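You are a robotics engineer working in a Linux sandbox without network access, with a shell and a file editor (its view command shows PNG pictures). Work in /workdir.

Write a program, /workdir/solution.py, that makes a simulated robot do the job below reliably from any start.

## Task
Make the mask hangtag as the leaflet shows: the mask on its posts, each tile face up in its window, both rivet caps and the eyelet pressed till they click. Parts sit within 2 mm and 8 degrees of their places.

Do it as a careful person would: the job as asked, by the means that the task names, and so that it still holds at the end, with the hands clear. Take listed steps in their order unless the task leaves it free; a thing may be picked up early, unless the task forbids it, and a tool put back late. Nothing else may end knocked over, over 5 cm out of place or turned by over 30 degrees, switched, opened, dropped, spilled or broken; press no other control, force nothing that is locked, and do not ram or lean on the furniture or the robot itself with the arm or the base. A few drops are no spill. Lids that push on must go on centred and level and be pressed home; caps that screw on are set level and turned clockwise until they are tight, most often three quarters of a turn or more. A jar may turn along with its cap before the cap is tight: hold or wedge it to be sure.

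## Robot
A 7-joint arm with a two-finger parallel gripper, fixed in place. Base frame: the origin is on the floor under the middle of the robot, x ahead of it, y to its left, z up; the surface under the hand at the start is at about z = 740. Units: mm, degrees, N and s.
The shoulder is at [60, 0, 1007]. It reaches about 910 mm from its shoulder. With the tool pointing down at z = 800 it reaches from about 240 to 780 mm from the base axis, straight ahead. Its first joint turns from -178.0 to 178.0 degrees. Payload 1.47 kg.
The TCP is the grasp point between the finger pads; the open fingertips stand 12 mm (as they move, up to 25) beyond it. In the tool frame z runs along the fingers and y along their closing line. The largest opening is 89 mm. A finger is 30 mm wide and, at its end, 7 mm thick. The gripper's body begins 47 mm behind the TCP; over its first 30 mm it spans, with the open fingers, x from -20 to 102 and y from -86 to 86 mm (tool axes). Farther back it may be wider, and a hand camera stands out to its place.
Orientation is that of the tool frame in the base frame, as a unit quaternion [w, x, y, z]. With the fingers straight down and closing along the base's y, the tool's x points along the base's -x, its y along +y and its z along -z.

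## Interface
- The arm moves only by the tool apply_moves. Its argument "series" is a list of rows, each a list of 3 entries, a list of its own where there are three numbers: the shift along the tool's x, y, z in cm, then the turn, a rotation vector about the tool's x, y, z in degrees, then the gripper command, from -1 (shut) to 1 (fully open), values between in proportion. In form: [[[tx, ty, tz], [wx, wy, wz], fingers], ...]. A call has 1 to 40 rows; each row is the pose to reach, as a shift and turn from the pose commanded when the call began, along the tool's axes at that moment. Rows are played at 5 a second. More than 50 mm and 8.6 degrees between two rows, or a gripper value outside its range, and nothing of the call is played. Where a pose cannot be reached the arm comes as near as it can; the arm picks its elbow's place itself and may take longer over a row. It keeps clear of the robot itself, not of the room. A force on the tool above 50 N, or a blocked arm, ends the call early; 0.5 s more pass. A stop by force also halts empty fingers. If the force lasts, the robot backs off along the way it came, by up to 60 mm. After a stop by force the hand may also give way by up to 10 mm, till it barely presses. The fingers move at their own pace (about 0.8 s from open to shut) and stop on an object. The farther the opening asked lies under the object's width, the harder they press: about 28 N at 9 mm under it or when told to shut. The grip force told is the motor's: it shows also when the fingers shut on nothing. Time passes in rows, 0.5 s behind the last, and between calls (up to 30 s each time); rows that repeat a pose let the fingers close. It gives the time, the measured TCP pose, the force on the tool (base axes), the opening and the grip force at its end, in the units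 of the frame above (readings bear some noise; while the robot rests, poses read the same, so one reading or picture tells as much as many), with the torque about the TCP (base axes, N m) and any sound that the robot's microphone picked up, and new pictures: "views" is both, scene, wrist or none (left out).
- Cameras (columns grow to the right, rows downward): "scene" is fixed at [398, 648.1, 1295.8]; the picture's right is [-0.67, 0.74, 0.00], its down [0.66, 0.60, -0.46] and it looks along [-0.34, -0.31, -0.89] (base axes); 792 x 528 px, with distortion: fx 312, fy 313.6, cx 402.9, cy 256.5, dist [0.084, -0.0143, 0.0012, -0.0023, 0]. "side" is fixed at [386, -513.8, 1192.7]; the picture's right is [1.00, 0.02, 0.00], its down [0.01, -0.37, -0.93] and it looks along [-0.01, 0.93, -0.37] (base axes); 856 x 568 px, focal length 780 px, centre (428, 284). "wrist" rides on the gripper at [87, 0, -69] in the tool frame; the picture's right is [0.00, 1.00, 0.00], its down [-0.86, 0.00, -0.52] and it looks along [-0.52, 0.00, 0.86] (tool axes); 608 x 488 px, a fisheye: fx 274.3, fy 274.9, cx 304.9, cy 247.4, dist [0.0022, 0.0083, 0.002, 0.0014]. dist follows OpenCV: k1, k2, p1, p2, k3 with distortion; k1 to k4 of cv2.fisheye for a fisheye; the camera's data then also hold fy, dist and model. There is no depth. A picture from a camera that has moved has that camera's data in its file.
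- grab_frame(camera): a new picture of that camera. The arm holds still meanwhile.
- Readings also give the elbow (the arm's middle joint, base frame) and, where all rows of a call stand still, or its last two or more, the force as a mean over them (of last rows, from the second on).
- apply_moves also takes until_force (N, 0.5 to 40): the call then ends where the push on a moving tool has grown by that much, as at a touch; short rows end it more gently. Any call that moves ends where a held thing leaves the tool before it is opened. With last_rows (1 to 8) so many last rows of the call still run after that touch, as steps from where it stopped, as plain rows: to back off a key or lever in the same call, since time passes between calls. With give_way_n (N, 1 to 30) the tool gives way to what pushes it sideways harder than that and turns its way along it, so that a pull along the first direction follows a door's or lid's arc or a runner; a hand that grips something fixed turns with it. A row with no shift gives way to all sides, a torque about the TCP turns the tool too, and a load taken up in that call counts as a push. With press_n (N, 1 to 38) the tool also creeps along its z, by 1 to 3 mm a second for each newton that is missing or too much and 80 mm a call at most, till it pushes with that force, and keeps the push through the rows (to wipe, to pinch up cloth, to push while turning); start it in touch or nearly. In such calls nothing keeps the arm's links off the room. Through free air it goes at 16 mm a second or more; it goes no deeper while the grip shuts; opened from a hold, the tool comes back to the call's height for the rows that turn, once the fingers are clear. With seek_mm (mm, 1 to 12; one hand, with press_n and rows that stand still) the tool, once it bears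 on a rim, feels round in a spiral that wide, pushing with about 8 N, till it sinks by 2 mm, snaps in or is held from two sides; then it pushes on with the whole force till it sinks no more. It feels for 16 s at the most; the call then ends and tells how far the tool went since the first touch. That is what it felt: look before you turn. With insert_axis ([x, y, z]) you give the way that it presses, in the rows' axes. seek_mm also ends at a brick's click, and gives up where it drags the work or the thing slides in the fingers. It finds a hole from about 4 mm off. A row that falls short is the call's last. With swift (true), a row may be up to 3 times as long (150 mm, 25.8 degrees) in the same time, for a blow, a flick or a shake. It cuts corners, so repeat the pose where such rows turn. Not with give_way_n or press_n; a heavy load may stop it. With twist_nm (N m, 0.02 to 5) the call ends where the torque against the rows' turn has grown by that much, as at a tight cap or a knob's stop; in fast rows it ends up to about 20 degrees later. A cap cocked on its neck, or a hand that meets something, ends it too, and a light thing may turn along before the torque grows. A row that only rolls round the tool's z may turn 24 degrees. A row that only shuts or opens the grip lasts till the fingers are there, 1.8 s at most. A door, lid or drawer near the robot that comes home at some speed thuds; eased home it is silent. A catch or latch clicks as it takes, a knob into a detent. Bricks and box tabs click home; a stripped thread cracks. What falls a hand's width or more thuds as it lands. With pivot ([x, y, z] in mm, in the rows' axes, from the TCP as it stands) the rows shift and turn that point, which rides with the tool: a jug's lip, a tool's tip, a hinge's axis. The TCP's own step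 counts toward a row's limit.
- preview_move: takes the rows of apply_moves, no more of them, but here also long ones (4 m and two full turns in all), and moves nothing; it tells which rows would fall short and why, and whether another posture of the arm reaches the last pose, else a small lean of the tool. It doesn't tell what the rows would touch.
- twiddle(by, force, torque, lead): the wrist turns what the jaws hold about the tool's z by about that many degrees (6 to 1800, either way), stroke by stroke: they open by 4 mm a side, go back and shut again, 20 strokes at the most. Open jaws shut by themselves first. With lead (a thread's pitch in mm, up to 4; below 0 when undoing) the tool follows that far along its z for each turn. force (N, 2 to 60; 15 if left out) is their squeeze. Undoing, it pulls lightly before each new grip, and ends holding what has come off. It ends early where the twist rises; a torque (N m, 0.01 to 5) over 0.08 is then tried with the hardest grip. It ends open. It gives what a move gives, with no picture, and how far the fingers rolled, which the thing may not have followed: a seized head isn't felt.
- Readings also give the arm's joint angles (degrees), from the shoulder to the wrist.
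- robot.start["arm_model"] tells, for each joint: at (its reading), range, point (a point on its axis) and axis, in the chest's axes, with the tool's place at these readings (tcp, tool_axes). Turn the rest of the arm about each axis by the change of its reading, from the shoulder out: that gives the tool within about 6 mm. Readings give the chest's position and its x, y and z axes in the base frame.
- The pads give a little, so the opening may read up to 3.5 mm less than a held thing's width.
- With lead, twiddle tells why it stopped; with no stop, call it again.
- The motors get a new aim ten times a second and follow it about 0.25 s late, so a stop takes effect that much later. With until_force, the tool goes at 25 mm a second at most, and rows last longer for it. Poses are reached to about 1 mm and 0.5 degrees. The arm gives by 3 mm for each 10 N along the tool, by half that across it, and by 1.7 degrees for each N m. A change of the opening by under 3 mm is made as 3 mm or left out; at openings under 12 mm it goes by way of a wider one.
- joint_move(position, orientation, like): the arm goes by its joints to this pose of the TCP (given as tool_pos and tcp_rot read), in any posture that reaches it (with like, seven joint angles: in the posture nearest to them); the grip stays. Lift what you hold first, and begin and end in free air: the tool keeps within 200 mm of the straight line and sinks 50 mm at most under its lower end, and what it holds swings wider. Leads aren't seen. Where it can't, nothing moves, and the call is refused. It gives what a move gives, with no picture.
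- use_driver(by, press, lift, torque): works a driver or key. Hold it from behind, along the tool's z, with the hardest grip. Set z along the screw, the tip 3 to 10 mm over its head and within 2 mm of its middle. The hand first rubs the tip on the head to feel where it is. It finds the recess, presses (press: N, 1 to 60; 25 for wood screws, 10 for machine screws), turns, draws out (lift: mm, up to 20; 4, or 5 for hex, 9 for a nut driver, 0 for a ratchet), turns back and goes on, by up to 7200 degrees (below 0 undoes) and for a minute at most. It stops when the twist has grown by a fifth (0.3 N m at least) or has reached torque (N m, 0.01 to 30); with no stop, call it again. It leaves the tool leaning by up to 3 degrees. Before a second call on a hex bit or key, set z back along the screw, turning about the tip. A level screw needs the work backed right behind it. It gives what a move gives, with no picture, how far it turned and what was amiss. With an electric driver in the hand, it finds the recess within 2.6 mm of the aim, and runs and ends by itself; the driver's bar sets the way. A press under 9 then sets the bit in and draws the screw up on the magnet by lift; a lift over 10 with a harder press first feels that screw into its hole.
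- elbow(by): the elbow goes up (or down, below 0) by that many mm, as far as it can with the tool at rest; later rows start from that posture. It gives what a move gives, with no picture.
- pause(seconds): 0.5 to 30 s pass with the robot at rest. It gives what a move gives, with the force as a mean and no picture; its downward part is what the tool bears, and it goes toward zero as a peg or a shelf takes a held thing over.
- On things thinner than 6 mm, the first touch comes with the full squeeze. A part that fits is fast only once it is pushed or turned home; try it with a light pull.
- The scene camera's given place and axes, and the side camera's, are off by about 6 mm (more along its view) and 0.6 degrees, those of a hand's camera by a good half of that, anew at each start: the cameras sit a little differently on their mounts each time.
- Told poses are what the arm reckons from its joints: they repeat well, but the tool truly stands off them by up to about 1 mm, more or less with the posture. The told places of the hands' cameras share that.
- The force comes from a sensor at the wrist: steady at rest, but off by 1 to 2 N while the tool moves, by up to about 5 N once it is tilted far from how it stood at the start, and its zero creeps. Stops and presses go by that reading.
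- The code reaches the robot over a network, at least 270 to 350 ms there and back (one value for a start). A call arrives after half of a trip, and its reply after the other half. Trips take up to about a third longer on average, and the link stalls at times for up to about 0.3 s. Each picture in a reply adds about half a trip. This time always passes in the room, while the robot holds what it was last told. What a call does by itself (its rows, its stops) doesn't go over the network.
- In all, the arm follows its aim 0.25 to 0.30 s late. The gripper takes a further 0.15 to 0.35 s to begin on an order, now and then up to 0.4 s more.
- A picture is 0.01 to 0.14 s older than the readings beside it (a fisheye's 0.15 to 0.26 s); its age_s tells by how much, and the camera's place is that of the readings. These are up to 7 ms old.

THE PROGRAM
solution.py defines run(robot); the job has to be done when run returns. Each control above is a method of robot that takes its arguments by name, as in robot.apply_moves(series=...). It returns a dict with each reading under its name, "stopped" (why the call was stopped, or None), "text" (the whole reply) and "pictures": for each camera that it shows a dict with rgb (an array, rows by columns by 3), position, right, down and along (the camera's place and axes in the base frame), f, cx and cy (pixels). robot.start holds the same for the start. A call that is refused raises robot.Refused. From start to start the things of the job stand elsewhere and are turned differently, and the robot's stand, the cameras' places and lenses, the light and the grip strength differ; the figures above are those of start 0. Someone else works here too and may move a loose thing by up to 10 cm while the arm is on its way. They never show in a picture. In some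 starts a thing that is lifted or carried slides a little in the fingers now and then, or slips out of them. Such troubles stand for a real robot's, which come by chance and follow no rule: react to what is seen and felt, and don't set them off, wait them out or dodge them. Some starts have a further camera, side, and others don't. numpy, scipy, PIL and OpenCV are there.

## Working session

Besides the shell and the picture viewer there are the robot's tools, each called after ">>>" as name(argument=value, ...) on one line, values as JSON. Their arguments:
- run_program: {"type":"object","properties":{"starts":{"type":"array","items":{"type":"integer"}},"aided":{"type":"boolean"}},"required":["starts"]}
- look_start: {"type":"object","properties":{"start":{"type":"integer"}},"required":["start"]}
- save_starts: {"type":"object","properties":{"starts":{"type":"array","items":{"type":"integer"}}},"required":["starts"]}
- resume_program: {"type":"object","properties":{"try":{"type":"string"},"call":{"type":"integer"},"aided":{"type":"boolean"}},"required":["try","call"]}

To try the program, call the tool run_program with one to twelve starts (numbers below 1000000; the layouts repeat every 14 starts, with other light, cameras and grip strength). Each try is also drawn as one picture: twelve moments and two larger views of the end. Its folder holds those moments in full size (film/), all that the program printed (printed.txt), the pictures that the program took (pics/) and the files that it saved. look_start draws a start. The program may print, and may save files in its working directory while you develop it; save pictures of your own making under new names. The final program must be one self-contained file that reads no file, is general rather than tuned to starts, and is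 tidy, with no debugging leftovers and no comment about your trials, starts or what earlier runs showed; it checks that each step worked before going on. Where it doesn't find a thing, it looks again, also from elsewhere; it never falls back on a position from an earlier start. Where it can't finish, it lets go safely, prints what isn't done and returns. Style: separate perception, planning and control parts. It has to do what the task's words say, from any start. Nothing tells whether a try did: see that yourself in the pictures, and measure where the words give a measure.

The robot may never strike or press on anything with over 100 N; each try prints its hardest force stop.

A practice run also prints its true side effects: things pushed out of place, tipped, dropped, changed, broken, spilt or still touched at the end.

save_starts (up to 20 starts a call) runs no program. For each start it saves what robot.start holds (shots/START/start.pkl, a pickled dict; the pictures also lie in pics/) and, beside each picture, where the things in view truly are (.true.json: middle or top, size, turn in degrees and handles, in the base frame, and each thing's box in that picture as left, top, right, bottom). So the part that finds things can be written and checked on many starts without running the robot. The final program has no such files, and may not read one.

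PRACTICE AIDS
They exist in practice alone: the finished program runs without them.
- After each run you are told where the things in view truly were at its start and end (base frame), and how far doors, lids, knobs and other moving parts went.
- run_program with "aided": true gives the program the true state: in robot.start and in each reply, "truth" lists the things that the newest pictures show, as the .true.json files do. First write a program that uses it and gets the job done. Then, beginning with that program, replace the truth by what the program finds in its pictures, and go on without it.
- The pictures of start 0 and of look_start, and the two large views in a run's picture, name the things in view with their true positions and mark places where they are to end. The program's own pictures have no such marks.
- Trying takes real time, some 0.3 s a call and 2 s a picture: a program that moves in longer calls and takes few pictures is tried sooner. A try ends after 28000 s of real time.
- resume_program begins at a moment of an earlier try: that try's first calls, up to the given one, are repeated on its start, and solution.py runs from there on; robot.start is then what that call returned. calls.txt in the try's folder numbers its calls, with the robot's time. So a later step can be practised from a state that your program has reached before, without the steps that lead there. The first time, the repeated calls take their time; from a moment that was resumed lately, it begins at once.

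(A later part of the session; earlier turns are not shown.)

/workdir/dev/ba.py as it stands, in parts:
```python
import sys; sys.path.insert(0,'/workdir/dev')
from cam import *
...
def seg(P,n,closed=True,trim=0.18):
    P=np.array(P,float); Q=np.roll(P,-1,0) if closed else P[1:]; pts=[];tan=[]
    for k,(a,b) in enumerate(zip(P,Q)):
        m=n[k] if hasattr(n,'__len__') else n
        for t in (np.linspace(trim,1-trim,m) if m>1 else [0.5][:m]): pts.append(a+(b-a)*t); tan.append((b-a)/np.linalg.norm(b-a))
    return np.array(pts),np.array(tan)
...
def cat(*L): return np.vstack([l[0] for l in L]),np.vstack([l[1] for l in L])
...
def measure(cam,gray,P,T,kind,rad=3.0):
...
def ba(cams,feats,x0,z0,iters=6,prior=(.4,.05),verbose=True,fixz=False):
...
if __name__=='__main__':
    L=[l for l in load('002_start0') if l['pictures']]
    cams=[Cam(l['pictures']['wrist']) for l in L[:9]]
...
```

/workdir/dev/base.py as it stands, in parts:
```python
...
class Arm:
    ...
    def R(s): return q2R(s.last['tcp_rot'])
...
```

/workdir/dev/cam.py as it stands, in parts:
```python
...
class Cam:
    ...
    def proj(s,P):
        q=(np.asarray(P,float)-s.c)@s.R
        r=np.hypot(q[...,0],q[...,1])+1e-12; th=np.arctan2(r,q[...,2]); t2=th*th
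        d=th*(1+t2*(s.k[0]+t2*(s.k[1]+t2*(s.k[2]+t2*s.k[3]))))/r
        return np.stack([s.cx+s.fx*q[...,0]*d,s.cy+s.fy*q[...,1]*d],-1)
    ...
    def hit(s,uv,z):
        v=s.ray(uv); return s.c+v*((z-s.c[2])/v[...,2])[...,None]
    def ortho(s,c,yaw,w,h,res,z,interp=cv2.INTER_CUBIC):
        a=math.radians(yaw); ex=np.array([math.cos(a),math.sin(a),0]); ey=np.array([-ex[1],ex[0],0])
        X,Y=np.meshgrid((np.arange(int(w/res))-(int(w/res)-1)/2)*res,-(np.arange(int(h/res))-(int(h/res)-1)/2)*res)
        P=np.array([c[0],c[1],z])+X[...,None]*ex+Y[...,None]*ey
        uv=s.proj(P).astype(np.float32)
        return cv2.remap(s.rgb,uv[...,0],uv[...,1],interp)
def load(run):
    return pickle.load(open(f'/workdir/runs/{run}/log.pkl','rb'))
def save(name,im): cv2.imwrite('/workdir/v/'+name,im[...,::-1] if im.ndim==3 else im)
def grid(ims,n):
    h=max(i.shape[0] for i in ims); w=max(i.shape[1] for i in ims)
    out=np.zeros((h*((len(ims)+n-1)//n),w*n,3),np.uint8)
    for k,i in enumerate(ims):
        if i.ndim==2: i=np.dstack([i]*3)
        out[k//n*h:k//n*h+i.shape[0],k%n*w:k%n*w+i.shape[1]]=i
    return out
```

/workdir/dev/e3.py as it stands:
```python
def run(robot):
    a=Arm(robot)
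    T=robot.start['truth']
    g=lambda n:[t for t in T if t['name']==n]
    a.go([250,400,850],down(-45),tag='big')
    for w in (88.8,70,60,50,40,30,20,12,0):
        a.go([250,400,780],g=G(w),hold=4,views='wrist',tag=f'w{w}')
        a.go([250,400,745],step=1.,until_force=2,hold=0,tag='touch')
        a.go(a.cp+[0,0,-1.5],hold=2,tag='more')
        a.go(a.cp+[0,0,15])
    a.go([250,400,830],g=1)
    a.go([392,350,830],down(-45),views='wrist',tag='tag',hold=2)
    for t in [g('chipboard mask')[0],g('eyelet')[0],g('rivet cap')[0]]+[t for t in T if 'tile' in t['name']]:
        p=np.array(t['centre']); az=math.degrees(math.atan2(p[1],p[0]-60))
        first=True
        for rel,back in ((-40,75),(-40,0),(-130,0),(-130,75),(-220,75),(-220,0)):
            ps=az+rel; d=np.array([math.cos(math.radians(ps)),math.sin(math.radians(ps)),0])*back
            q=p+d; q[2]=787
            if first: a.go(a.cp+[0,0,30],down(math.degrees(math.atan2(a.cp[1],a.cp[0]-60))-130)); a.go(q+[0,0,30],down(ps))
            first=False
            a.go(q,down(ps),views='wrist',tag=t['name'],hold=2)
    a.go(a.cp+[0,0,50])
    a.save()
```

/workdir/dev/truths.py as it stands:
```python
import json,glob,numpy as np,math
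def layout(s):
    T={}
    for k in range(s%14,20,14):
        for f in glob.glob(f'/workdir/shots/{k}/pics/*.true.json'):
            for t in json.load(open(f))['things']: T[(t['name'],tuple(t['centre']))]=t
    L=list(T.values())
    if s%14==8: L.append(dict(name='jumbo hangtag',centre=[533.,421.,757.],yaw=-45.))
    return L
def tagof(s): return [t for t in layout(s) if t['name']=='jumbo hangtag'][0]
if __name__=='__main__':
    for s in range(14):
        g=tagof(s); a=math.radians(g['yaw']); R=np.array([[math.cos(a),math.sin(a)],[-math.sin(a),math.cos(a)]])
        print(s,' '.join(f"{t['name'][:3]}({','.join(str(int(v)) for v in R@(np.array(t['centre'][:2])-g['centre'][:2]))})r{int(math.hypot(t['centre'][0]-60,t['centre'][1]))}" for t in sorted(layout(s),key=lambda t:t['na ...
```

```bash
cd /workdir; grep -E "touch|more" runs/004_start0/printed.txt | cut -c1-120
```

```text
3 touch 11.3 [250.2, 399.6, 752.5] err [ 0.2 -0.4  7.5] [ 0.04  0.11 -0.18] F [0.2, -0.4, 0.1] 88.8 stopped in row 30: t
4 more 12.7 [250.2, 399.7, 752.5] err [0.  0.1 1.5] [-0.04 -0.11  0.  ] F [-0.2, -1.0, 2.4] 88.8 
7 touch 21.4 [249.4, 400.7, 759.2] err [-0.6  0.7 14.2] [0. 0. 0.] F [0.2, -0.1, 0.0] 70.0 stopped in row 23: the force 
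8 more 22.9 [249.5, 400.9, 759.1] err [0.1 0.2 1.4] [-0.04 -0.11  0.  ] F [-0.2, -0.2, 2.2] 70.0 
11 touch 31.2 [250.3, 399.1, 761.4] err [ 0.3 -0.9 16.4] [0. 0. 0.] F [-0.3, -0.1, 0.3] 60.0 stopped in row 21: the forc
12 more 32.7 [250.4, 399.2, 761.3] err [0.1 0.1 1.4] [-0.04 -0.11  0.  ] F [-0.4, -0.4, 2.5] 60.0 
15 touch 40.5 [249.7, 400.4, 763.2] err [-0.3  0.4 18.2] [0. 0. 0.] F [-0.5, 0.2, 0.2] 50.0 stopped in row 19: the force
16 more 42.0 [249.8, 400.6, 763.1] err [0.1 0.2 1.4] [-0.04 -0.11  0.  ] F [-0.5, -0.1, 2.6] 50.0 
19 touch 49.8 [250.1, 399.8, 764.5] err [ 0.1 -0.2 19.5] [0. 0. 0.] F [-0.2, -0.1, 0.4] 40.0 stopped in row 18: the forc
20 more 51.3 [250.2, 399.9, 764.5] err [0.1 0.1 1.5] [-0.04 -0.11  0.  ] F [-0.2, -0.2, 2.4] 40.0 
23 touch 58.9 [250.3, 400.3, 765.2] err [ 0.3  0.3 20.2] [0. 0. 0.] F [0.0, -0.1, 0.2] 30.0 stopped in row 17: the force
24 more 60.4 [250.3, 400.4, 765.2] err [0.  0.1 1.5] [-0.04 -0.11  0.  ] F [-0.2, -0.6, 2.5] 30.0 
27 touch 68.0 [250.1, 400.0, 765.6] err [ 0.1  0.  20.6] [0. 0. 0.] F [-0.1, -0.3, 0.5] 20.0 stopped in row 17: the forc
28 more 69.5 [250.1, 400.1, 765.6] err [0.  0.1 1.5] [-0.04 -0.11  0.  ] F [-0.3, -0.6, 2.8] 20.0 
31 touch 77.2 [249.9, 399.9, 765.5] err [-0.1 -0.1 20.5] [0. 0. 0.] F [0.2, -0.3, 0.3] 12.0 stopped in row 16: the force
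32 more 78.6 [249.9, 400.0, 765.4] err [0.  0.1 1.4] [-0.04 -0.11  0.  ] F [-0.2, -0.7, 2.7] 12.0 
35 touch 86.2 [249.3, 400.0, 764.6] err [-0.7  0.  19.6] [0. 0. 0.] F [0.1, 0.0, 0.4] 0.0 stopped in row 17: the force o
36 more 87.6 [249.3, 400.2, 764.6] err [0.  0.2 1.5] [-0.04 -0.11  0.  ] F [-0.1, -0.5, 2.7] 0.0 
```

```bash
cd /workdir; cat > /tmp/t.py <<'EOF'
import sys; sys.path.insert(0,'/workdir/dev')
from cam import *
from truths import *
L=[l for l in load('004_start0') if l['pictures']]
def fix(c):
    c.c=c.c+c.R@np.array([-1.66,.09,.21]); c.R=c.R@Rot.from_rotvec([-.01,.24,.11],degrees=True).as_matrix(); return c
ims=[]
for n,z in (('round tile',751),('square tile',751),('oval tile',751),('oblong tile',751),('arched tile',751),('triangular tile',751)):
    t=[t for t in layout(0) if t['name']==n][0]
    V=[fix(Cam(l['pictures']['wrist'])) for l in L if l['tag']==n]
    ims.append(V[0].ortho(t['centre'],t['yaw'],32,32,.107,z))
for n,z in (('eyelet',749),('rivet cap',748)):
    V=[fix(Cam(l['pictures']['wrist'])) for l in L if l['tag']==n]
    p=[162,531,745] if n=='eyelet' else [472,259,745]
    for k in (0,1,2):
        u,v=V[k].proj(p).astype(int); ims.append(cv2.resize(V[k].rgb[v-37:v+37,u-37:u+37],None,fx=4,fy=4,interpolation=cv2.INTER_CUBIC))
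ims=[np.clip(i*1.4,0,255).astype(np.uint8) for i in ims]
save('a.png',grid(ims,6))
V=[fix(Cam(l['pictures']['wrist'])) for l in L if l['tag']=='chipboard mask']
m=np.mean([V[k].ortho([283,509],-45,60,90,.1,758) for k in (0,)],0).astype(np.uint8)
m=m.copy()
for x in range(-25,30,5): cv2.putText(m,str(x),(300+x*10-8,12),0,.4,(0,0,255)); cv2.line(m,(300+x*10,14),(300+x*10,24),(0,0,255))
for y in range(-40,45,5): cv2.putText(m,str(y),(2,450-y*10+4),0,.4,(0,0,255)); cv2.line(m,(28,450-y*10),(38,450-y*10),(0,0,255))
W=[l['pictures']['wrist']['rgb'] for l in L if l['tag'] in('w50','w20')]
save('b.png',np.hstack([m,np.vstack([W[0][38:],W[1][38:]])]))
EOF
python3 /tmp/t.py
```

```text
(no output)
```

View /workdir/v/a.png

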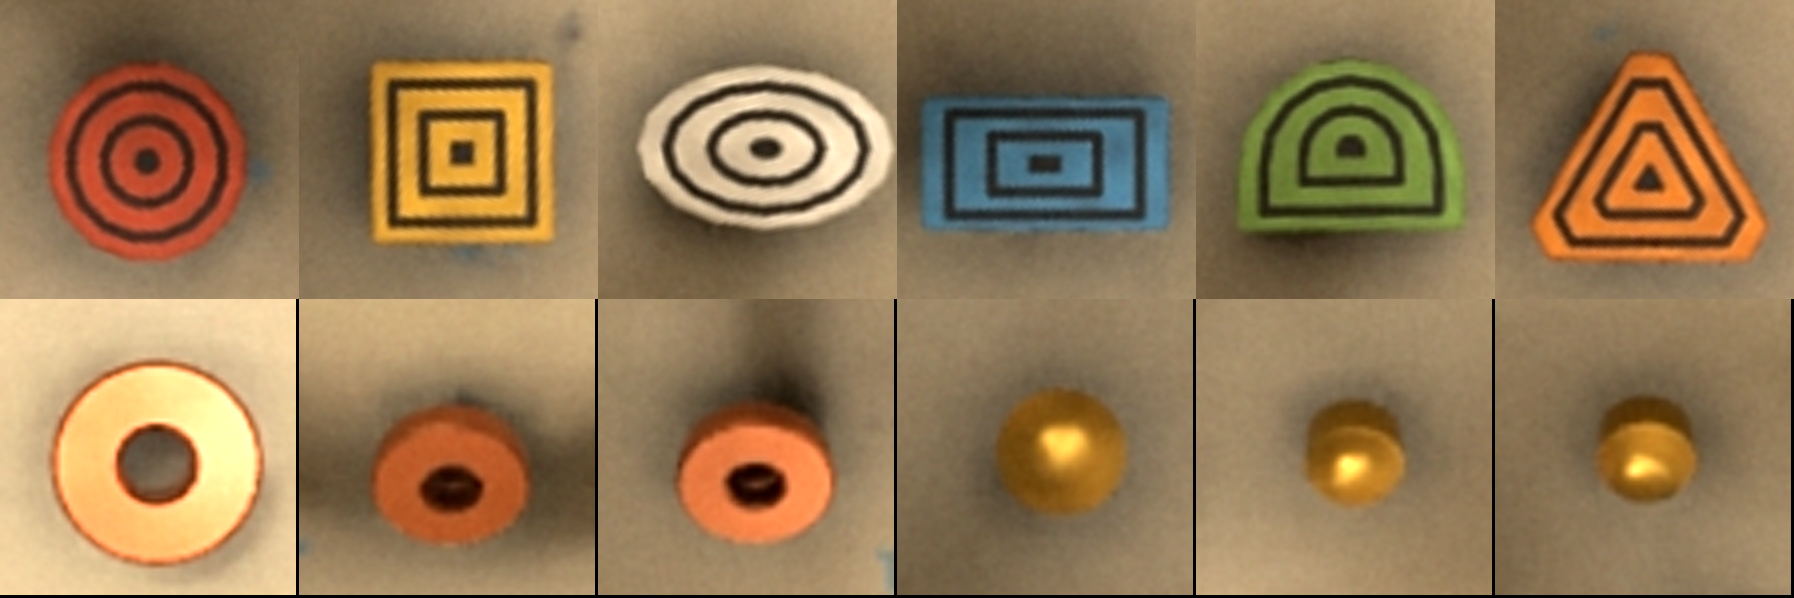

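View /workdir/v/b.png

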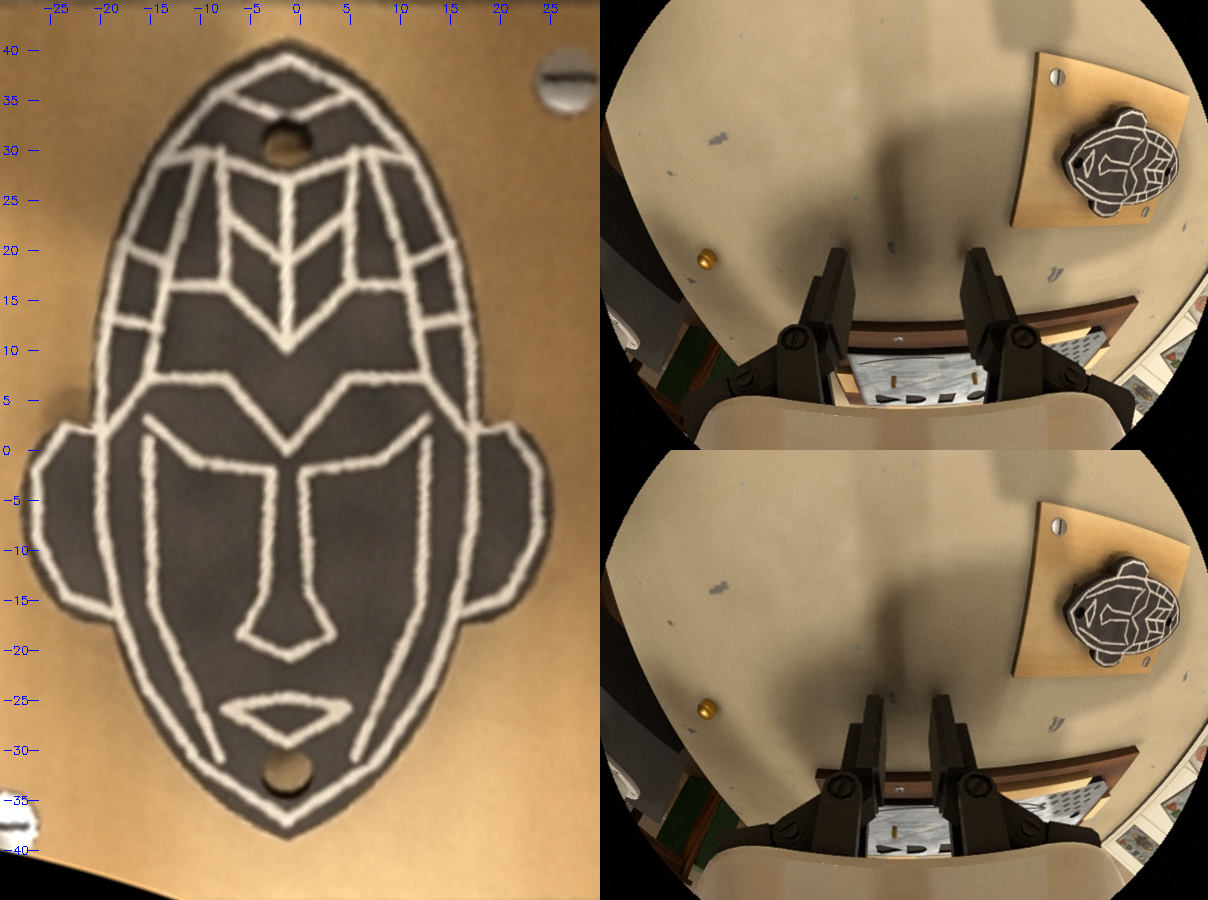

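```bash
cd /workdir; cat > /tmp/t.py <<'EOF'
import sys; sys.path.insert(0,'/workdir/dev')
from ba import *
from truths import *
L=[l for l in load('004_start0') if l['pictures']]
def fix(c):
    c.c=c.c+c.R@np.array([-1.66,.09,.21]); c.R=c.R@Rot.from_rotvec([-.01,.24,.11],degrees=True).as_matrix(); return c
S={'round tile':(ell,[21,21],0),'square tile':(rect,[19,19],0),'oval tile':(ell,[27,17],0),'oblong tile':(rect,[26,14],0),'arched tile':(arch,[24,18,12],0.7),'triangular tile':(tri,[25,21.7,4,21,3.5],-2.5)}
import ba as B
for n,(f,d,y0) in S.items():
    t=[t for t in layout(0) if t['name']==n][0]
    V=[fix(Cam(l['pictures']['wrist'])) for l in L if l['tag']==n]
    F=[('l1','l',f,[0,y0*.22]+[v*.78 for v in d]),('l2','l',f,[0,y0*.56]+[v*.44 for v in d])]
    print('==',n)
    # coarse start per view
    for c in V:
        g=cv2.cvtColor(c.ortho(t['centre'],t['yaw'],40,40,.2,751),cv2.COLOR_RGB2GRAY).astype(np.float32)
        g=cv2.GaussianBlur(g,(0,0),5)-cv2.GaussianBlur(g,(0,0),1.5); P=np.vstack([a[2](*a[3])[0] for a in F])
        best=max((g[(99.5-P[:,1]*5+j).round().astype(int),(99.5+P[:,0]*5+i).round().astype(int)].mean(),i,j) for i in range(-15,16) for j in range(-15,16))
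        c.sh=Rot.from_euler('z',t['yaw'],degrees=True).apply([best[1]*.2,-best[2]*.2,0])
    sh=np.mean([c.sh for c in V],0)
    for c in V: c.c=c.c-(c.sh-sh)*0
    om=B.measure; B.measure=lambda c,g,p,T,k,r: om(c,g,p,T,k,2)
    x,cs=ba(V,F,[t['centre'][0]+sh[0],t['centre'][1]+sh[1],t['yaw']],751,iters=5,verbose=False,prior=(.25,.03))
    B.measure=om
    def sil(c):
        im=c.ortho(x[:2],x[2],32,32,.05,x[3]).astype(float); return im
    im=sil(cs[0]); ch=im/ (im.sum(2,keepdims=True)); 
    for nm,pr in (('x',im[310:330].mean(0)),('y',im[::-1,310:330].mean(1))):
        g=np.linalg.norm(gaussian_filter1d(pr,4,axis=0,order=1),axis=1); s=(np.arange(640)-319.5)*.05; h=d[0 if nm=='x' else 1]/2
        if n[:3]=='tri' and nm=='x': continue
        print('  outer',nm,[round(s[np.where(abs(s-sg*h)<.7,g,0).argmax()],2) for sg in(-1,1)])
def mp(u,v): return [(u-288)/10.1,(438-v)/10.1]
def sym(*v):
    P=np.reshape(v,(-1,2)); n=np.maximum(2,(np.linalg.norm(np.diff(P,axis=0),axis=1)/1.2).astype(int))
    return cat(seg(P,n,False,.25),seg(P*[-1,1],n,False,.25))
lines=[[(288,58),(352,91),(410,160),(447,245),(468,330),(474,430),(474,520),(459,614),(425,690),(368,765),(288,821)],[(474,431),(511,426),(538,470),(539,530),(514,596),(459,614)],
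[(288,455),(346,378),(425,377),(472,430)],[(425,377),(410,280),(371,150)],[(288,350),(350,286),(410,286)],[(350,286),(355,150)],[(288,181),(355,162),(410,160)],[(288,262),(351,214)],[(408,263),(452,247)],[(418,324),(466,320)],
[(430,416),(384,461),(304,470),(309,595),(333,636),(288,659)],[(428,438),(424,600),(355,760)],[(288,695),(350,708),(288,744)],[(300,115),(352,91)]]
F=[(f'm{k}','w',sym,sum([mp(*p) for p in l],[])) for k,l in enumerate(lines)]
def mk(P0):
    P0=np.reshape(P0,(-1,2)); n=np.maximum(2,(np.linalg.norm(np.diff(P0,axis=0),axis=1)/1.2).astype(int))
    return lambda *v: cat(seg(np.reshape(v,(-1,2)),n,False,.25),seg(np.reshape(v,(-1,2))*[-1,1],n,False,.25))
F=[(a,b,mk(d),d) for a,b,c,d in F]
V=[fix(Cam(l['pictures']['wrist'])) for l in L if l['tag']=='chipboard mask']
sh=Rot.from_euler('z',-45,degrees=True).apply([-1,1,0])
om=B.measure; B.measure=lambda c,g,p,T,k,r: om(c,g,p,T,k,2.5)
x,cs=ba(V,F,[283+sh[0],509+sh[1],-45],758,iters=5,verbose=True,prior=(.25,.03))
ims=[]
for c in cs[:1]+cs[3:5]:
    for y in (31,-32):
        p=x[:2]+Rot.from_euler('z',x[2],degrees=True).apply([0,y,0])[:2]
        i=c.ortho(p,x[2],10,10,1/30,x[3]).copy(); i[150,:]=(0,0,255); i[:,150]=(0,0,255); cv2.circle(i,(150,150),72,(0,255,0)); ims.append(i)
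save('a.png',grid(ims,6))
EOF
time python3 /tmp/t.py
```

```text
== round tile
med res [0.08 0.6  0.06 0.07 0.08 0.7 ] [72, 43, 72, 72, 72, 40]
pose [499.78  92.94 164.03 751.42] handeye [-0.31 -0.75 -0.14 -0.44  0.15  0.06]
l1 [ 0.01  0.   16.15 16.06]
l2 [0.01 0.01 8.95 8.82]
  outer x [np.float64(-10.52), np.float64(10.38)]
  outer y [np.float64(-10.68), np.float64(10.48)]
== square tile
med res [0.05 0.09 0.07 0.06 0.04 0.06] [64, 57, 53, 64, 64, 57]
pose [433.37  80.47  80.05 749.64] handeye [-0.12 -0.21 -0.42  0.04  0.37 -0.55]
l1 [-0.    0.01 15.11 15.  ]
l2 [-0.    0.    8.32  8.23]
  outer x [np.float64(-9.58), np.float64(9.62)]
  outer y [np.float64(-9.62), np.float64(9.73)]
== oval tile
med res [0.06 0.46 0.05 0.07 0.08 0.43] [72, 42, 72, 72, 72, 44]
pose [539.16 232.17  62.81 751.87] handeye [-0.19 -0.78 -0.3  -0.44  0.   -0.06]
l1 [-0.01  0.01 20.68 13.02]
l2 [-0.01  0.01 11.42  7.12]
  outer x [np.float64(-13.52), np.float64(13.48)]
  outer y [np.float64(-8.48), np.float64(8.72)]
== oblong tile
med res [0.05 0.09 0.12 0.07 0.04 0.09] [64, 47, 54, 64, 64, 57]
pose [481.28 213.78 135.32 749.18] handeye [-0.05 -0.95 -0.52 -0.28 -0.39  0.66]
l1 [ 0.01  0.   20.73 11.06]
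l2 [-0.01  0.01 11.52  6.08]
  outer x [np.float64(-13.18), np.float64(13.12)]
  outer y [np.float64(-6.32), np.float64(6.32)]
== arched tile
med res [0.09 0.29 0.05 0.11 0.11 0.27] [72, 55, 72, 72, 72, 47]
pose [591.97 131.88  61.57 751.12] handeye [ 0.21 -0.42  0.48 -0.05 -0.11 -0.04]
l1 [-0.02  0.26 18.58 13.84  9.42]
l2 [ 0.    0.31 10.26  7.56  5.17]
  outer x [np.float64(-11.38), np.float64(11.32)]
  outer y [np.float64(-8.58), np.float64(9.33)]
== triangular tile
med res [0.06 0.1  0.12 0.05 0.05 0.08] [54, 42, 42, 54, 54, 42]
pose [396.46 187.43 112.91 749.08] handeye [-0.42 -0.81 -0.04 -0.15  0.09  0.02]
l1 [ 0.   -0.53 20.01 17.22  3.36 16.59  2.85]
l2 [-0.01 -1.41 11.08  9.5   1.97  9.25  1.62]
  outer y [np.float64(-10.82), np.float64(11.02)]
med res [0.1  0.08 0.09 0.09 0.11 1.  ] [476, 471, 474, 476, 476, 192]
pose [283.44 510.32 -44.84 759.09] handeye [ 0.18 -0.33  0.29 -0.04  0.08 -0.09]
[[ 0.79 -0.5  -0.16 -0.02 -0.01  0.  ]
 [-0.7  -0.26  0.12 -0.    0.01  0.02]
 [-0.05  0.77 -0.11  0.01  0.    0.01]
 [ 0.72  0.09  0.3   0.   -0.02 -0.01]
 [ 0.74  0.27 -0.51  0.01 -0.03 -0.01]
 [-1.49 -0.36  0.37 -0.01  0.04 -0.01]]
m0 [ -0.14  37.36   6.7   33.98  12.58  27.17  16.11  18.57  18.09   9.45  18.22   0.92  18.28  -7.69  16.71 -16.55  14.07 -24.02   8.72 -31.97  -0.12 -37.69]
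m1 [ 18.44   0.58  21.72   1.02  24.51  -3.02  24.62  -9.72  21.74 -15.62  16.88 -17.3 ]
m2 [-0.19 -1.54  5.95  5.77 13.68  5.97 17.69  0.41]
m3 [13.56  6.04 11.71 16.87  8.04 28.46]
m4 [-0.13  8.85  6.21 15.01 12.1  14.98]
m5 [ 6.03 15.04  6.39 28.51]
m6 [ 0.14 25.07  8.22 28.39 11.93 26.97]
m7 [ 0.25 17.14  6.15 22.3 ]
m8 [11.98 17.11 16.19 19.02]
m9 [12.92 11.05 17.61 11.81]
m10 [ 14.04   2.2    9.22  -2.23   1.51  -3.35   2.22 -15.35   4.5  -19.43  -0.13 -21.62]
m11 [ 13.72   0.01  13.12 -16.54   6.5  -31.8 ]
m12 [ -0.02 -25.59   6.64 -26.47  -0.13 -30.05]
m13 [ 1.28 31.74  6.55 33.8 ]
real	0m38.237s
user	0m51.905s
sys	0m0.291s
```

View /workdir/v/a.png

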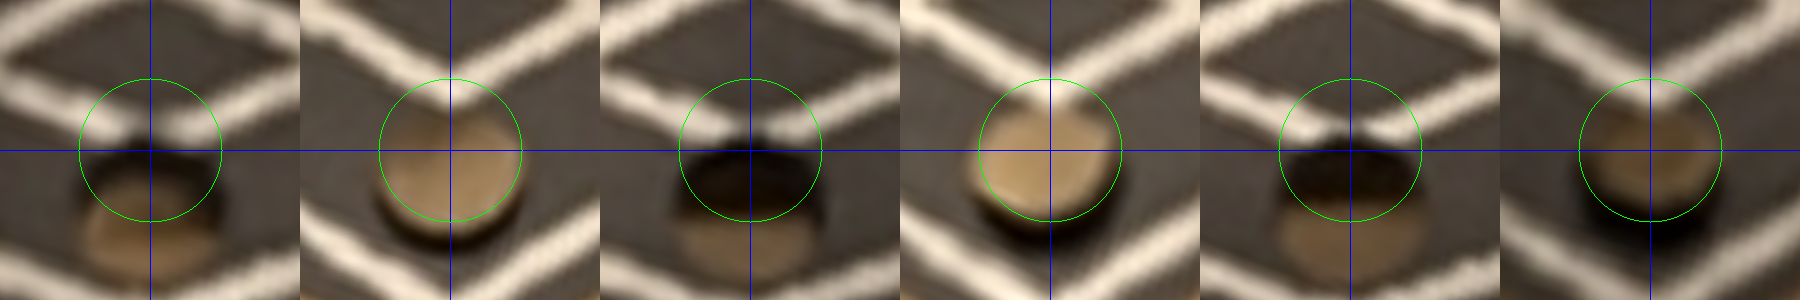

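```bash
cd /workdir; cat > /tmp/t2.py <<'EOF'
import sys; sys.path.insert(0,'/workdir/dev')
from ba import *
from truths import *
L=[l for l in load('004_start0') if l['pictures']]
def fix(c):
    c.c=c.c+c.R@np.array([-1.66,.09,.21]); c.R=c.R@Rot.from_rotvec([-.01,.24,.11],degrees=True).as_matrix(); return c
S={'round tile':(ell,[21,21],0),'square tile':(rect,[19,19],0),'oval tile':(ell,[27,17],0),'oblong tile':(rect,[26,14],0),'arched tile':(arch,[24,18,12],0.7),'triangular tile':(tri,[25,21.7,4,21,3.5],-2.5)}
for n,(f,d,y0) in S.items():
    t=[t for t in layout(0) if t['name']==n][0]
    V=[(Cam(l['pictures']['wrist'])) for l in L if l['tag']==n]
    F=[('l1','l',f,[0,y0*.22]+[v*.78 for v in d]),('l2','l',f,[0,y0*.56]+[v*.43 for v in d])]
    P=np.vstack([a[2](*a[3])[0] for a in F]);T=np.vstack([a[2](*a[3])[1] for a in F]); P=np.c_[P,P[:,0]*0];T=np.c_[T,T[:,0]*0]
    print('==',n)
    for c in V:
        g=cv2.cvtColor(c.ortho(t['centre'],t['yaw'],40,40,.2,751),cv2.COLOR_RGB2GRAY).astype(np.float32)
        g=cv2.GaussianBlur(g,(0,0),5)-cv2.GaussianBlur(g,(0,0),1.5)
        best=max((g[(99.5-P[:,1]*5+j).round().astype(int),(99.5+P[:,0]*5+i).round().astype(int)].mean(),i,j) for i in range(-25,26) for j in range(-25,26))
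        sh=Rot.from_euler('z',t['yaw'],degrees=True).apply([best[1]*.2,-best[2]*.2,0])
        x=np.r_[np.array(t['centre'][:2])+sh[:2],751,t['yaw']]; gray=cv2.cvtColor(c.rgb,cv2.COLOR_RGB2GRAY).astype(np.float32)
        W=lambda x,Q: Rot.from_euler('z',x[3],degrees=True).apply(Q)
        for it in range(3):
            uv,nn,ok,_=measure(c,gray,W(x,P)+x[:3],W(x,T),'l',1.5)
            r=least_squares(lambda x:((c.proj(W(x,P)+x[:3])-uv)*nn).sum(1)[ok],x,loss='cauchy',f_scale=.3); x=r.x
        h=c.hit(c.proj(x[:3]),751); ex=c.R[:,0]; fw=np.array([ex[1],-ex[0],0])
        e=h-np.r_[t['centre'][:2],751]
        print('at751',e[:2],'fw,right',np.array([e@fw,e@ex]),'free z %.2f yaw %.1f'%(x[2],x[3]),'res %.2f'%np.median(abs(r.fun)),ok.sum())
EOF
python3 /tmp/t2.py
```

```text
== round tile
at751 [0.78 2.4 ] fw,right [-0.45  2.48] free z 763.45 yaw 119.9 res 0.10 72
at751 [2.68 1.15] fw,right [1.81 2.29] free z 754.61 yaw 126.4 res 0.05 72
at751 [-0.27 -1.13] fw,right [1.13 0.3 ] free z 773.78 yaw 213.3 res nan 0
at751 [1.12 1.  ] fw,right [-1.41  0.52] free z 764.87 yaw 143.2 res nan 0
at751 [-0.47  0.3 ] fw,right [ 0.55 -0.05] free z 757.96 yaw 172.7 res 0.09 72
at751 [-2.73  1.65] fw,right [ 3.18 -0.18] free z 749.41 yaw 183.5 res 0.05 72
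== square tile
at751 [1.06 2.48] fw,right [-0.22  2.69] free z 751.24 yaw 79.4 res 0.07 64
at751 [3.24 1.32] fw,right [2.25 2.69] free z 751.51 yaw 79.4 res 0.06 64
at751 [ 0.47 -0.85] fw,right [0.53 0.81] free z 750.99 yaw 79.6 res 0.04 64
at751 [0.88 0.86] fw,right [-1.18  0.37] free z 750.81 yaw 79.3 res 0.04 64
at751 [-0.21  0.15] fw,right [ 0.26 -0.04] free z 751.14 yaw 79.4 res 0.08 64
at751 [-2.15  1.71] fw,right [ 2.7 -0.5] free z 751.38 yaw 79.3 res 0.06 64
== oval tile
at751 [0.91 2.97] fw,right [0.16 3.1 ] free z 750.18 yaw 62.8 res 0.08 72
at751 [2.87 1.36] fw,right [2.45 2.02] free z 749.22 yaw 63.2 res 0.04 72
at751 [ 0.63 -1.02] fw,right [0.83 0.86] free z 749.64 yaw 62.5 res 0.05 72
at751 [1.49 1.23] fw,right [-1.56  1.14] free z 749.69 yaw 62.5 res 0.07 72
at751 [-0.08  0.15] fw,right [ 0.12 -0.12] free z 750.35 yaw 63.0 res 0.07 72
at751 [-2.55  0.89] fw,right [ 2.69 -0.24] free z 749.53 yaw 63.0 res 0.04 72
== oblong tile
at751 [1.31 2.17] fw,right [0.79 2.41] free z 751.66 yaw 136.0 res 0.09 64
at751 [3.25 1.86] fw,right [2.75 2.54] free z 751.76 yaw 136.2 res 0.08 64
at751 [ 0.97 -1.4 ] fw,right [1.15 1.26] free z 751.76 yaw 136.1 res 0.05 64
at751 [1.68 0.98] fw,right [-1.33  1.41] free z 751.33 yaw 136.2 res 0.10 64
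at751 [-0.22  0.03] fw,right [0.22 0.02] free z 751.82 yaw 136.1 res 0.11 64
at751 [-2.1   0.92] fw,right [ 2.25 -0.43] free z 751.82 yaw 136.1 res 0.10 64
== arched tile
at751 [0.58 1.68] fw,right [-0.22  1.76] free z 750.43 yaw 61.8 res 0.17 72
at751 [3.18 1.21] fw,right [2.32 2.48] free z 750.95 yaw 61.0 res 0.15 72
at751 [-0.06 -1.69] fw,right [1.55 0.69] free z 750.70 yaw 61.5 res 0.12 72
at751 [1.36 0.9 ] fw,right [-1.41  0.83] free z 750.59 yaw 60.8 res 0.19 72
at751 [-0.77 -0.18] fw,right [0.61 0.5 ] free z 751.25 yaw 61.5 res 0.19 72
at751 [-2.88  1.76] fw,right [ 3.36 -0.31] free z 751.13 yaw 61.7 res 0.13 72
== triangular tile
at751 [0.58 1.97] fw,right [0.19 2.05] free z 752.61 yaw 113.0 res 0.06 54
at751 [2.35 1.08] fw,right [2.1 1.5] free z 752.17 yaw 113.0 res 0.05 54
at751 [ 0.79 -2.07] fw,right [1.88 1.16] free z 752.36 yaw 113.0 res 0.05 54
at751 [1.54 0.08] fw,right [-0.37  1.5 ] free z 752.40 yaw 113.0 res 0.06 54
at751 [-0.17 -0.91] fw,right [-0.    0.92] free z 752.23 yaw 112.7 res 0.08 54
at751 [-2.14 -0.13] fw,right [2.08 0.53] free z 752.44 yaw 112.9 res 0.05 54
numpy/_core/fromnumeric.py:3860: RuntimeWarning: Mean of empty slice.
  return _methods._mean(a, axis=axis, dtype=dtype,
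numpy/_core/_methods.py:144: RuntimeWarning: invalid value encountered in scalar divide
  ret = ret.dtype.type(ret / rcount)
```

```bash
cd /workdir; sed -i 's/c.c=c.c+c.R@np.array(\[-1.66,.09,.21\])/c.c=c.c+c.R@np.array([-1.66,.09,.21])-[0,0,2.3]/' /tmp/t.py; sed -i "s/print('  outer',nm,\[round(s\[np.where(abs(s-sg\*h)<.7,g,0).argmax()\],2) for sg in(-1,1)\])/print('  outer',nm,np.array([s[np.where(abs(s-sg*h)<.6,g,0).argmax()] for sg in(-1,1)]))/; s/for y in (31,-32)/for y in (29,-33)/; s/prior=(.25,.03)/prior=(.3,.03)/" /tmp/t.py; python3 /tmp/t.py
cat > /tmp/t3.py <<'EOF'
import sys; sys.path.insert(0,'/workdir/dev')
from ba import *
x,cs=pickle.load(open('/tmp/ba.pkl','rb'))
ims=[]
R=Rot.from_euler('z',x[2],degrees=True)
for y in (-13,-75):
  for k in (2,3,4,6,7,8):
    c=cs[k]; b=R.apply([-21,y,0])+[x[0],x[1],x[3]]
    u,v=c.proj(b+[0,0,5]); u=int(u); v=int(v)
    if v<25 or v>460: continue
    i=cv2.resize(c.rgb[v-20:v+20,u-20:u+20],None,fx=7,fy=7,interpolation=cv2.INTER_CUBIC)
    t=np.linspace(0,6.283,24)
    for z in (0,10):
        for q in c.proj(b+np.c_[2*np.cos(t),2*np.sin(t),t*0+z]): cv2.circle(i,tuple(((q-[u-20,v-20]+.5)*7-.5).round().astype(int).tolist()),1,(0,0,255))
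    ims.append(i)
save('b.png',np.vstack([grid(ims,6),cv2.resize(cv2.imread('/workdir/v/a.png')[...,::-1],(1680,280))]))
EOF
python3 /tmp/t3.py
```

```text
== round tile
med res [0.07 0.04 0.04 0.08 0.07 0.05] [72, 72, 72, 72, 72, 72]
pose [500.11  93.41 162.25 752.23] handeye [-0.06 -0.03 -0.07 -0.14  0.09 -0.04]
l1 [ 0.01  0.   15.82 15.7 ]
l2 [0.01 0.01 8.77 8.61]
  outer x [-10.23  10.12]
  outer y [-10.38  10.18]
== square tile
med res [0.05 0.03 0.03 0.05 0.04 0.03] [64, 64, 64, 64, 64, 64]
pose [433.4   80.45  79.33 751.65] handeye [ 0.03  0.16 -0.1   0.04  0.02  0.04]
l1 [-0.    0.   14.48 14.38]
l2 [0.   0.   7.99 7.91]
  outer x [-9.18  9.22]
  outer y [-9.22  9.33]
== oval tile
med res [0.07 0.04 0.04 0.08 0.07 0.05] [72, 72, 72, 72, 72, 72]
pose [539.33 232.4   62.98 752.51] handeye [-0.21 -0.08 -0.28 -0.22  0.16 -0.21]
l1 [-0.01  0.01 20.16 12.68]
l2 [-0.01  0.01 11.09  6.98]
  outer x [-13.18  13.12]
  outer y [-8.28  8.47]
== oblong tile
med res [0.04 0.02 0.05 0.06 0.05 0.03] [64, 64, 64, 64, 64, 64]
pose [481.59 214.31 136.14 751.49] handeye [-0.1  -0.   -0.13  0.1   0.09 -0.03]
l1 [ 0.01  0.   19.88 10.57]
l2 [-0.    0.01 11.01  5.83]
  outer x [-12.62  12.62]
  outer y [-6.78  6.83]
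== arched tile
med res [0.1  0.06 0.05 0.1  0.09 0.05] [72, 72, 72, 72, 72, 72]
pose [592.16 132.17  61.57 752.25] handeye [-0.01  0.26  0.05  0.05  0.05 -0.02]
l1 [-0.02  0.26 18.16 13.48  9.29]
l2 [-0.    0.31 10.03  7.4   5.19]
  outer x [-11.43  11.43]
  outer y [-8.43  9.08]
== triangular tile
med res [0.05 0.04 0.03 0.07 0.05 0.03] [54, 54, 54, 54, 54, 54]
pose [396.24 187.5  113.16 751.47] handeye [-0.2   0.02 -0.02 -0.01  0.09 -0.22]
l1 [ 0.   -0.55 19.11 16.55  3.17 16.13  2.83]
l2 [-0.   -1.39 10.55  9.11  1.96  8.97  1.59]
  outer y [-10.43  10.58]
med res [0.1  0.08 0.09 0.11 0.11 0.08] [476, 472, 475, 476, 476, 475]
pose [282.65 510.28 -44.75 759.12] handeye [-0.1   0.05 -0.27 -0.02  0.17 -0.15]
[[ 0.1  -0.25 -0.03 -0.01  0.01 -0.  ]
 [-0.33  0.39  0.28  0.01 -0.    0.02]
 [-0.14 -0.38  0.03 -0.02  0.01  0.  ]
 [ 0.22  0.02  0.44  0.   -0.01 -0.01]
 [-0.08 -0.01 -0.38  0.   -0.01 -0.02]
 [ 0.22  0.24 -0.34 -0.01 -0.01  0.  ]]
m0 [ -0.36  36.92   6.59  33.47  12.37  26.8   15.88  18.26  17.8    9.28  17.95   1.11  17.99  -7.58  16.44 -16.3   13.82 -23.63   8.57 -31.45  -0.41 -37.26]
m1 [ 18.44   0.57  21.36   1.07  24.12  -2.94  24.24  -9.54  21.37 -15.37  16.75 -16.93]
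m2 [-0.21 -1.52  5.86  5.71 13.47  5.9  17.53  0.29]
m3 [13.36  6.01 11.52 16.62  7.8  28.39]
m4 [-0.07  8.79  6.13 14.82 12.09 14.75]
m5 [ 5.93 15.03  6.3  28.5 ]
m6 [ 0.25 24.78  8.07 27.93 11.87 26.56]
m7 [ 0.39 17.    6.26 22.18]
m8 [12.07 16.94 16.23 18.94]
m9 [12.94 10.94 17.63 11.71]
m10 [ 13.95   2.3    9.08  -2.16   1.48  -3.26   2.2  -15.1    4.43 -19.11  -0.28 -21.32]
m11 [ 13.5    0.02  12.92 -16.28   6.2  -31.67]
m12 [  0.04 -25.15   6.46 -26.04  -0.32 -29.68]
m13 [ 1.44 31.34  6.71 33.38]
```

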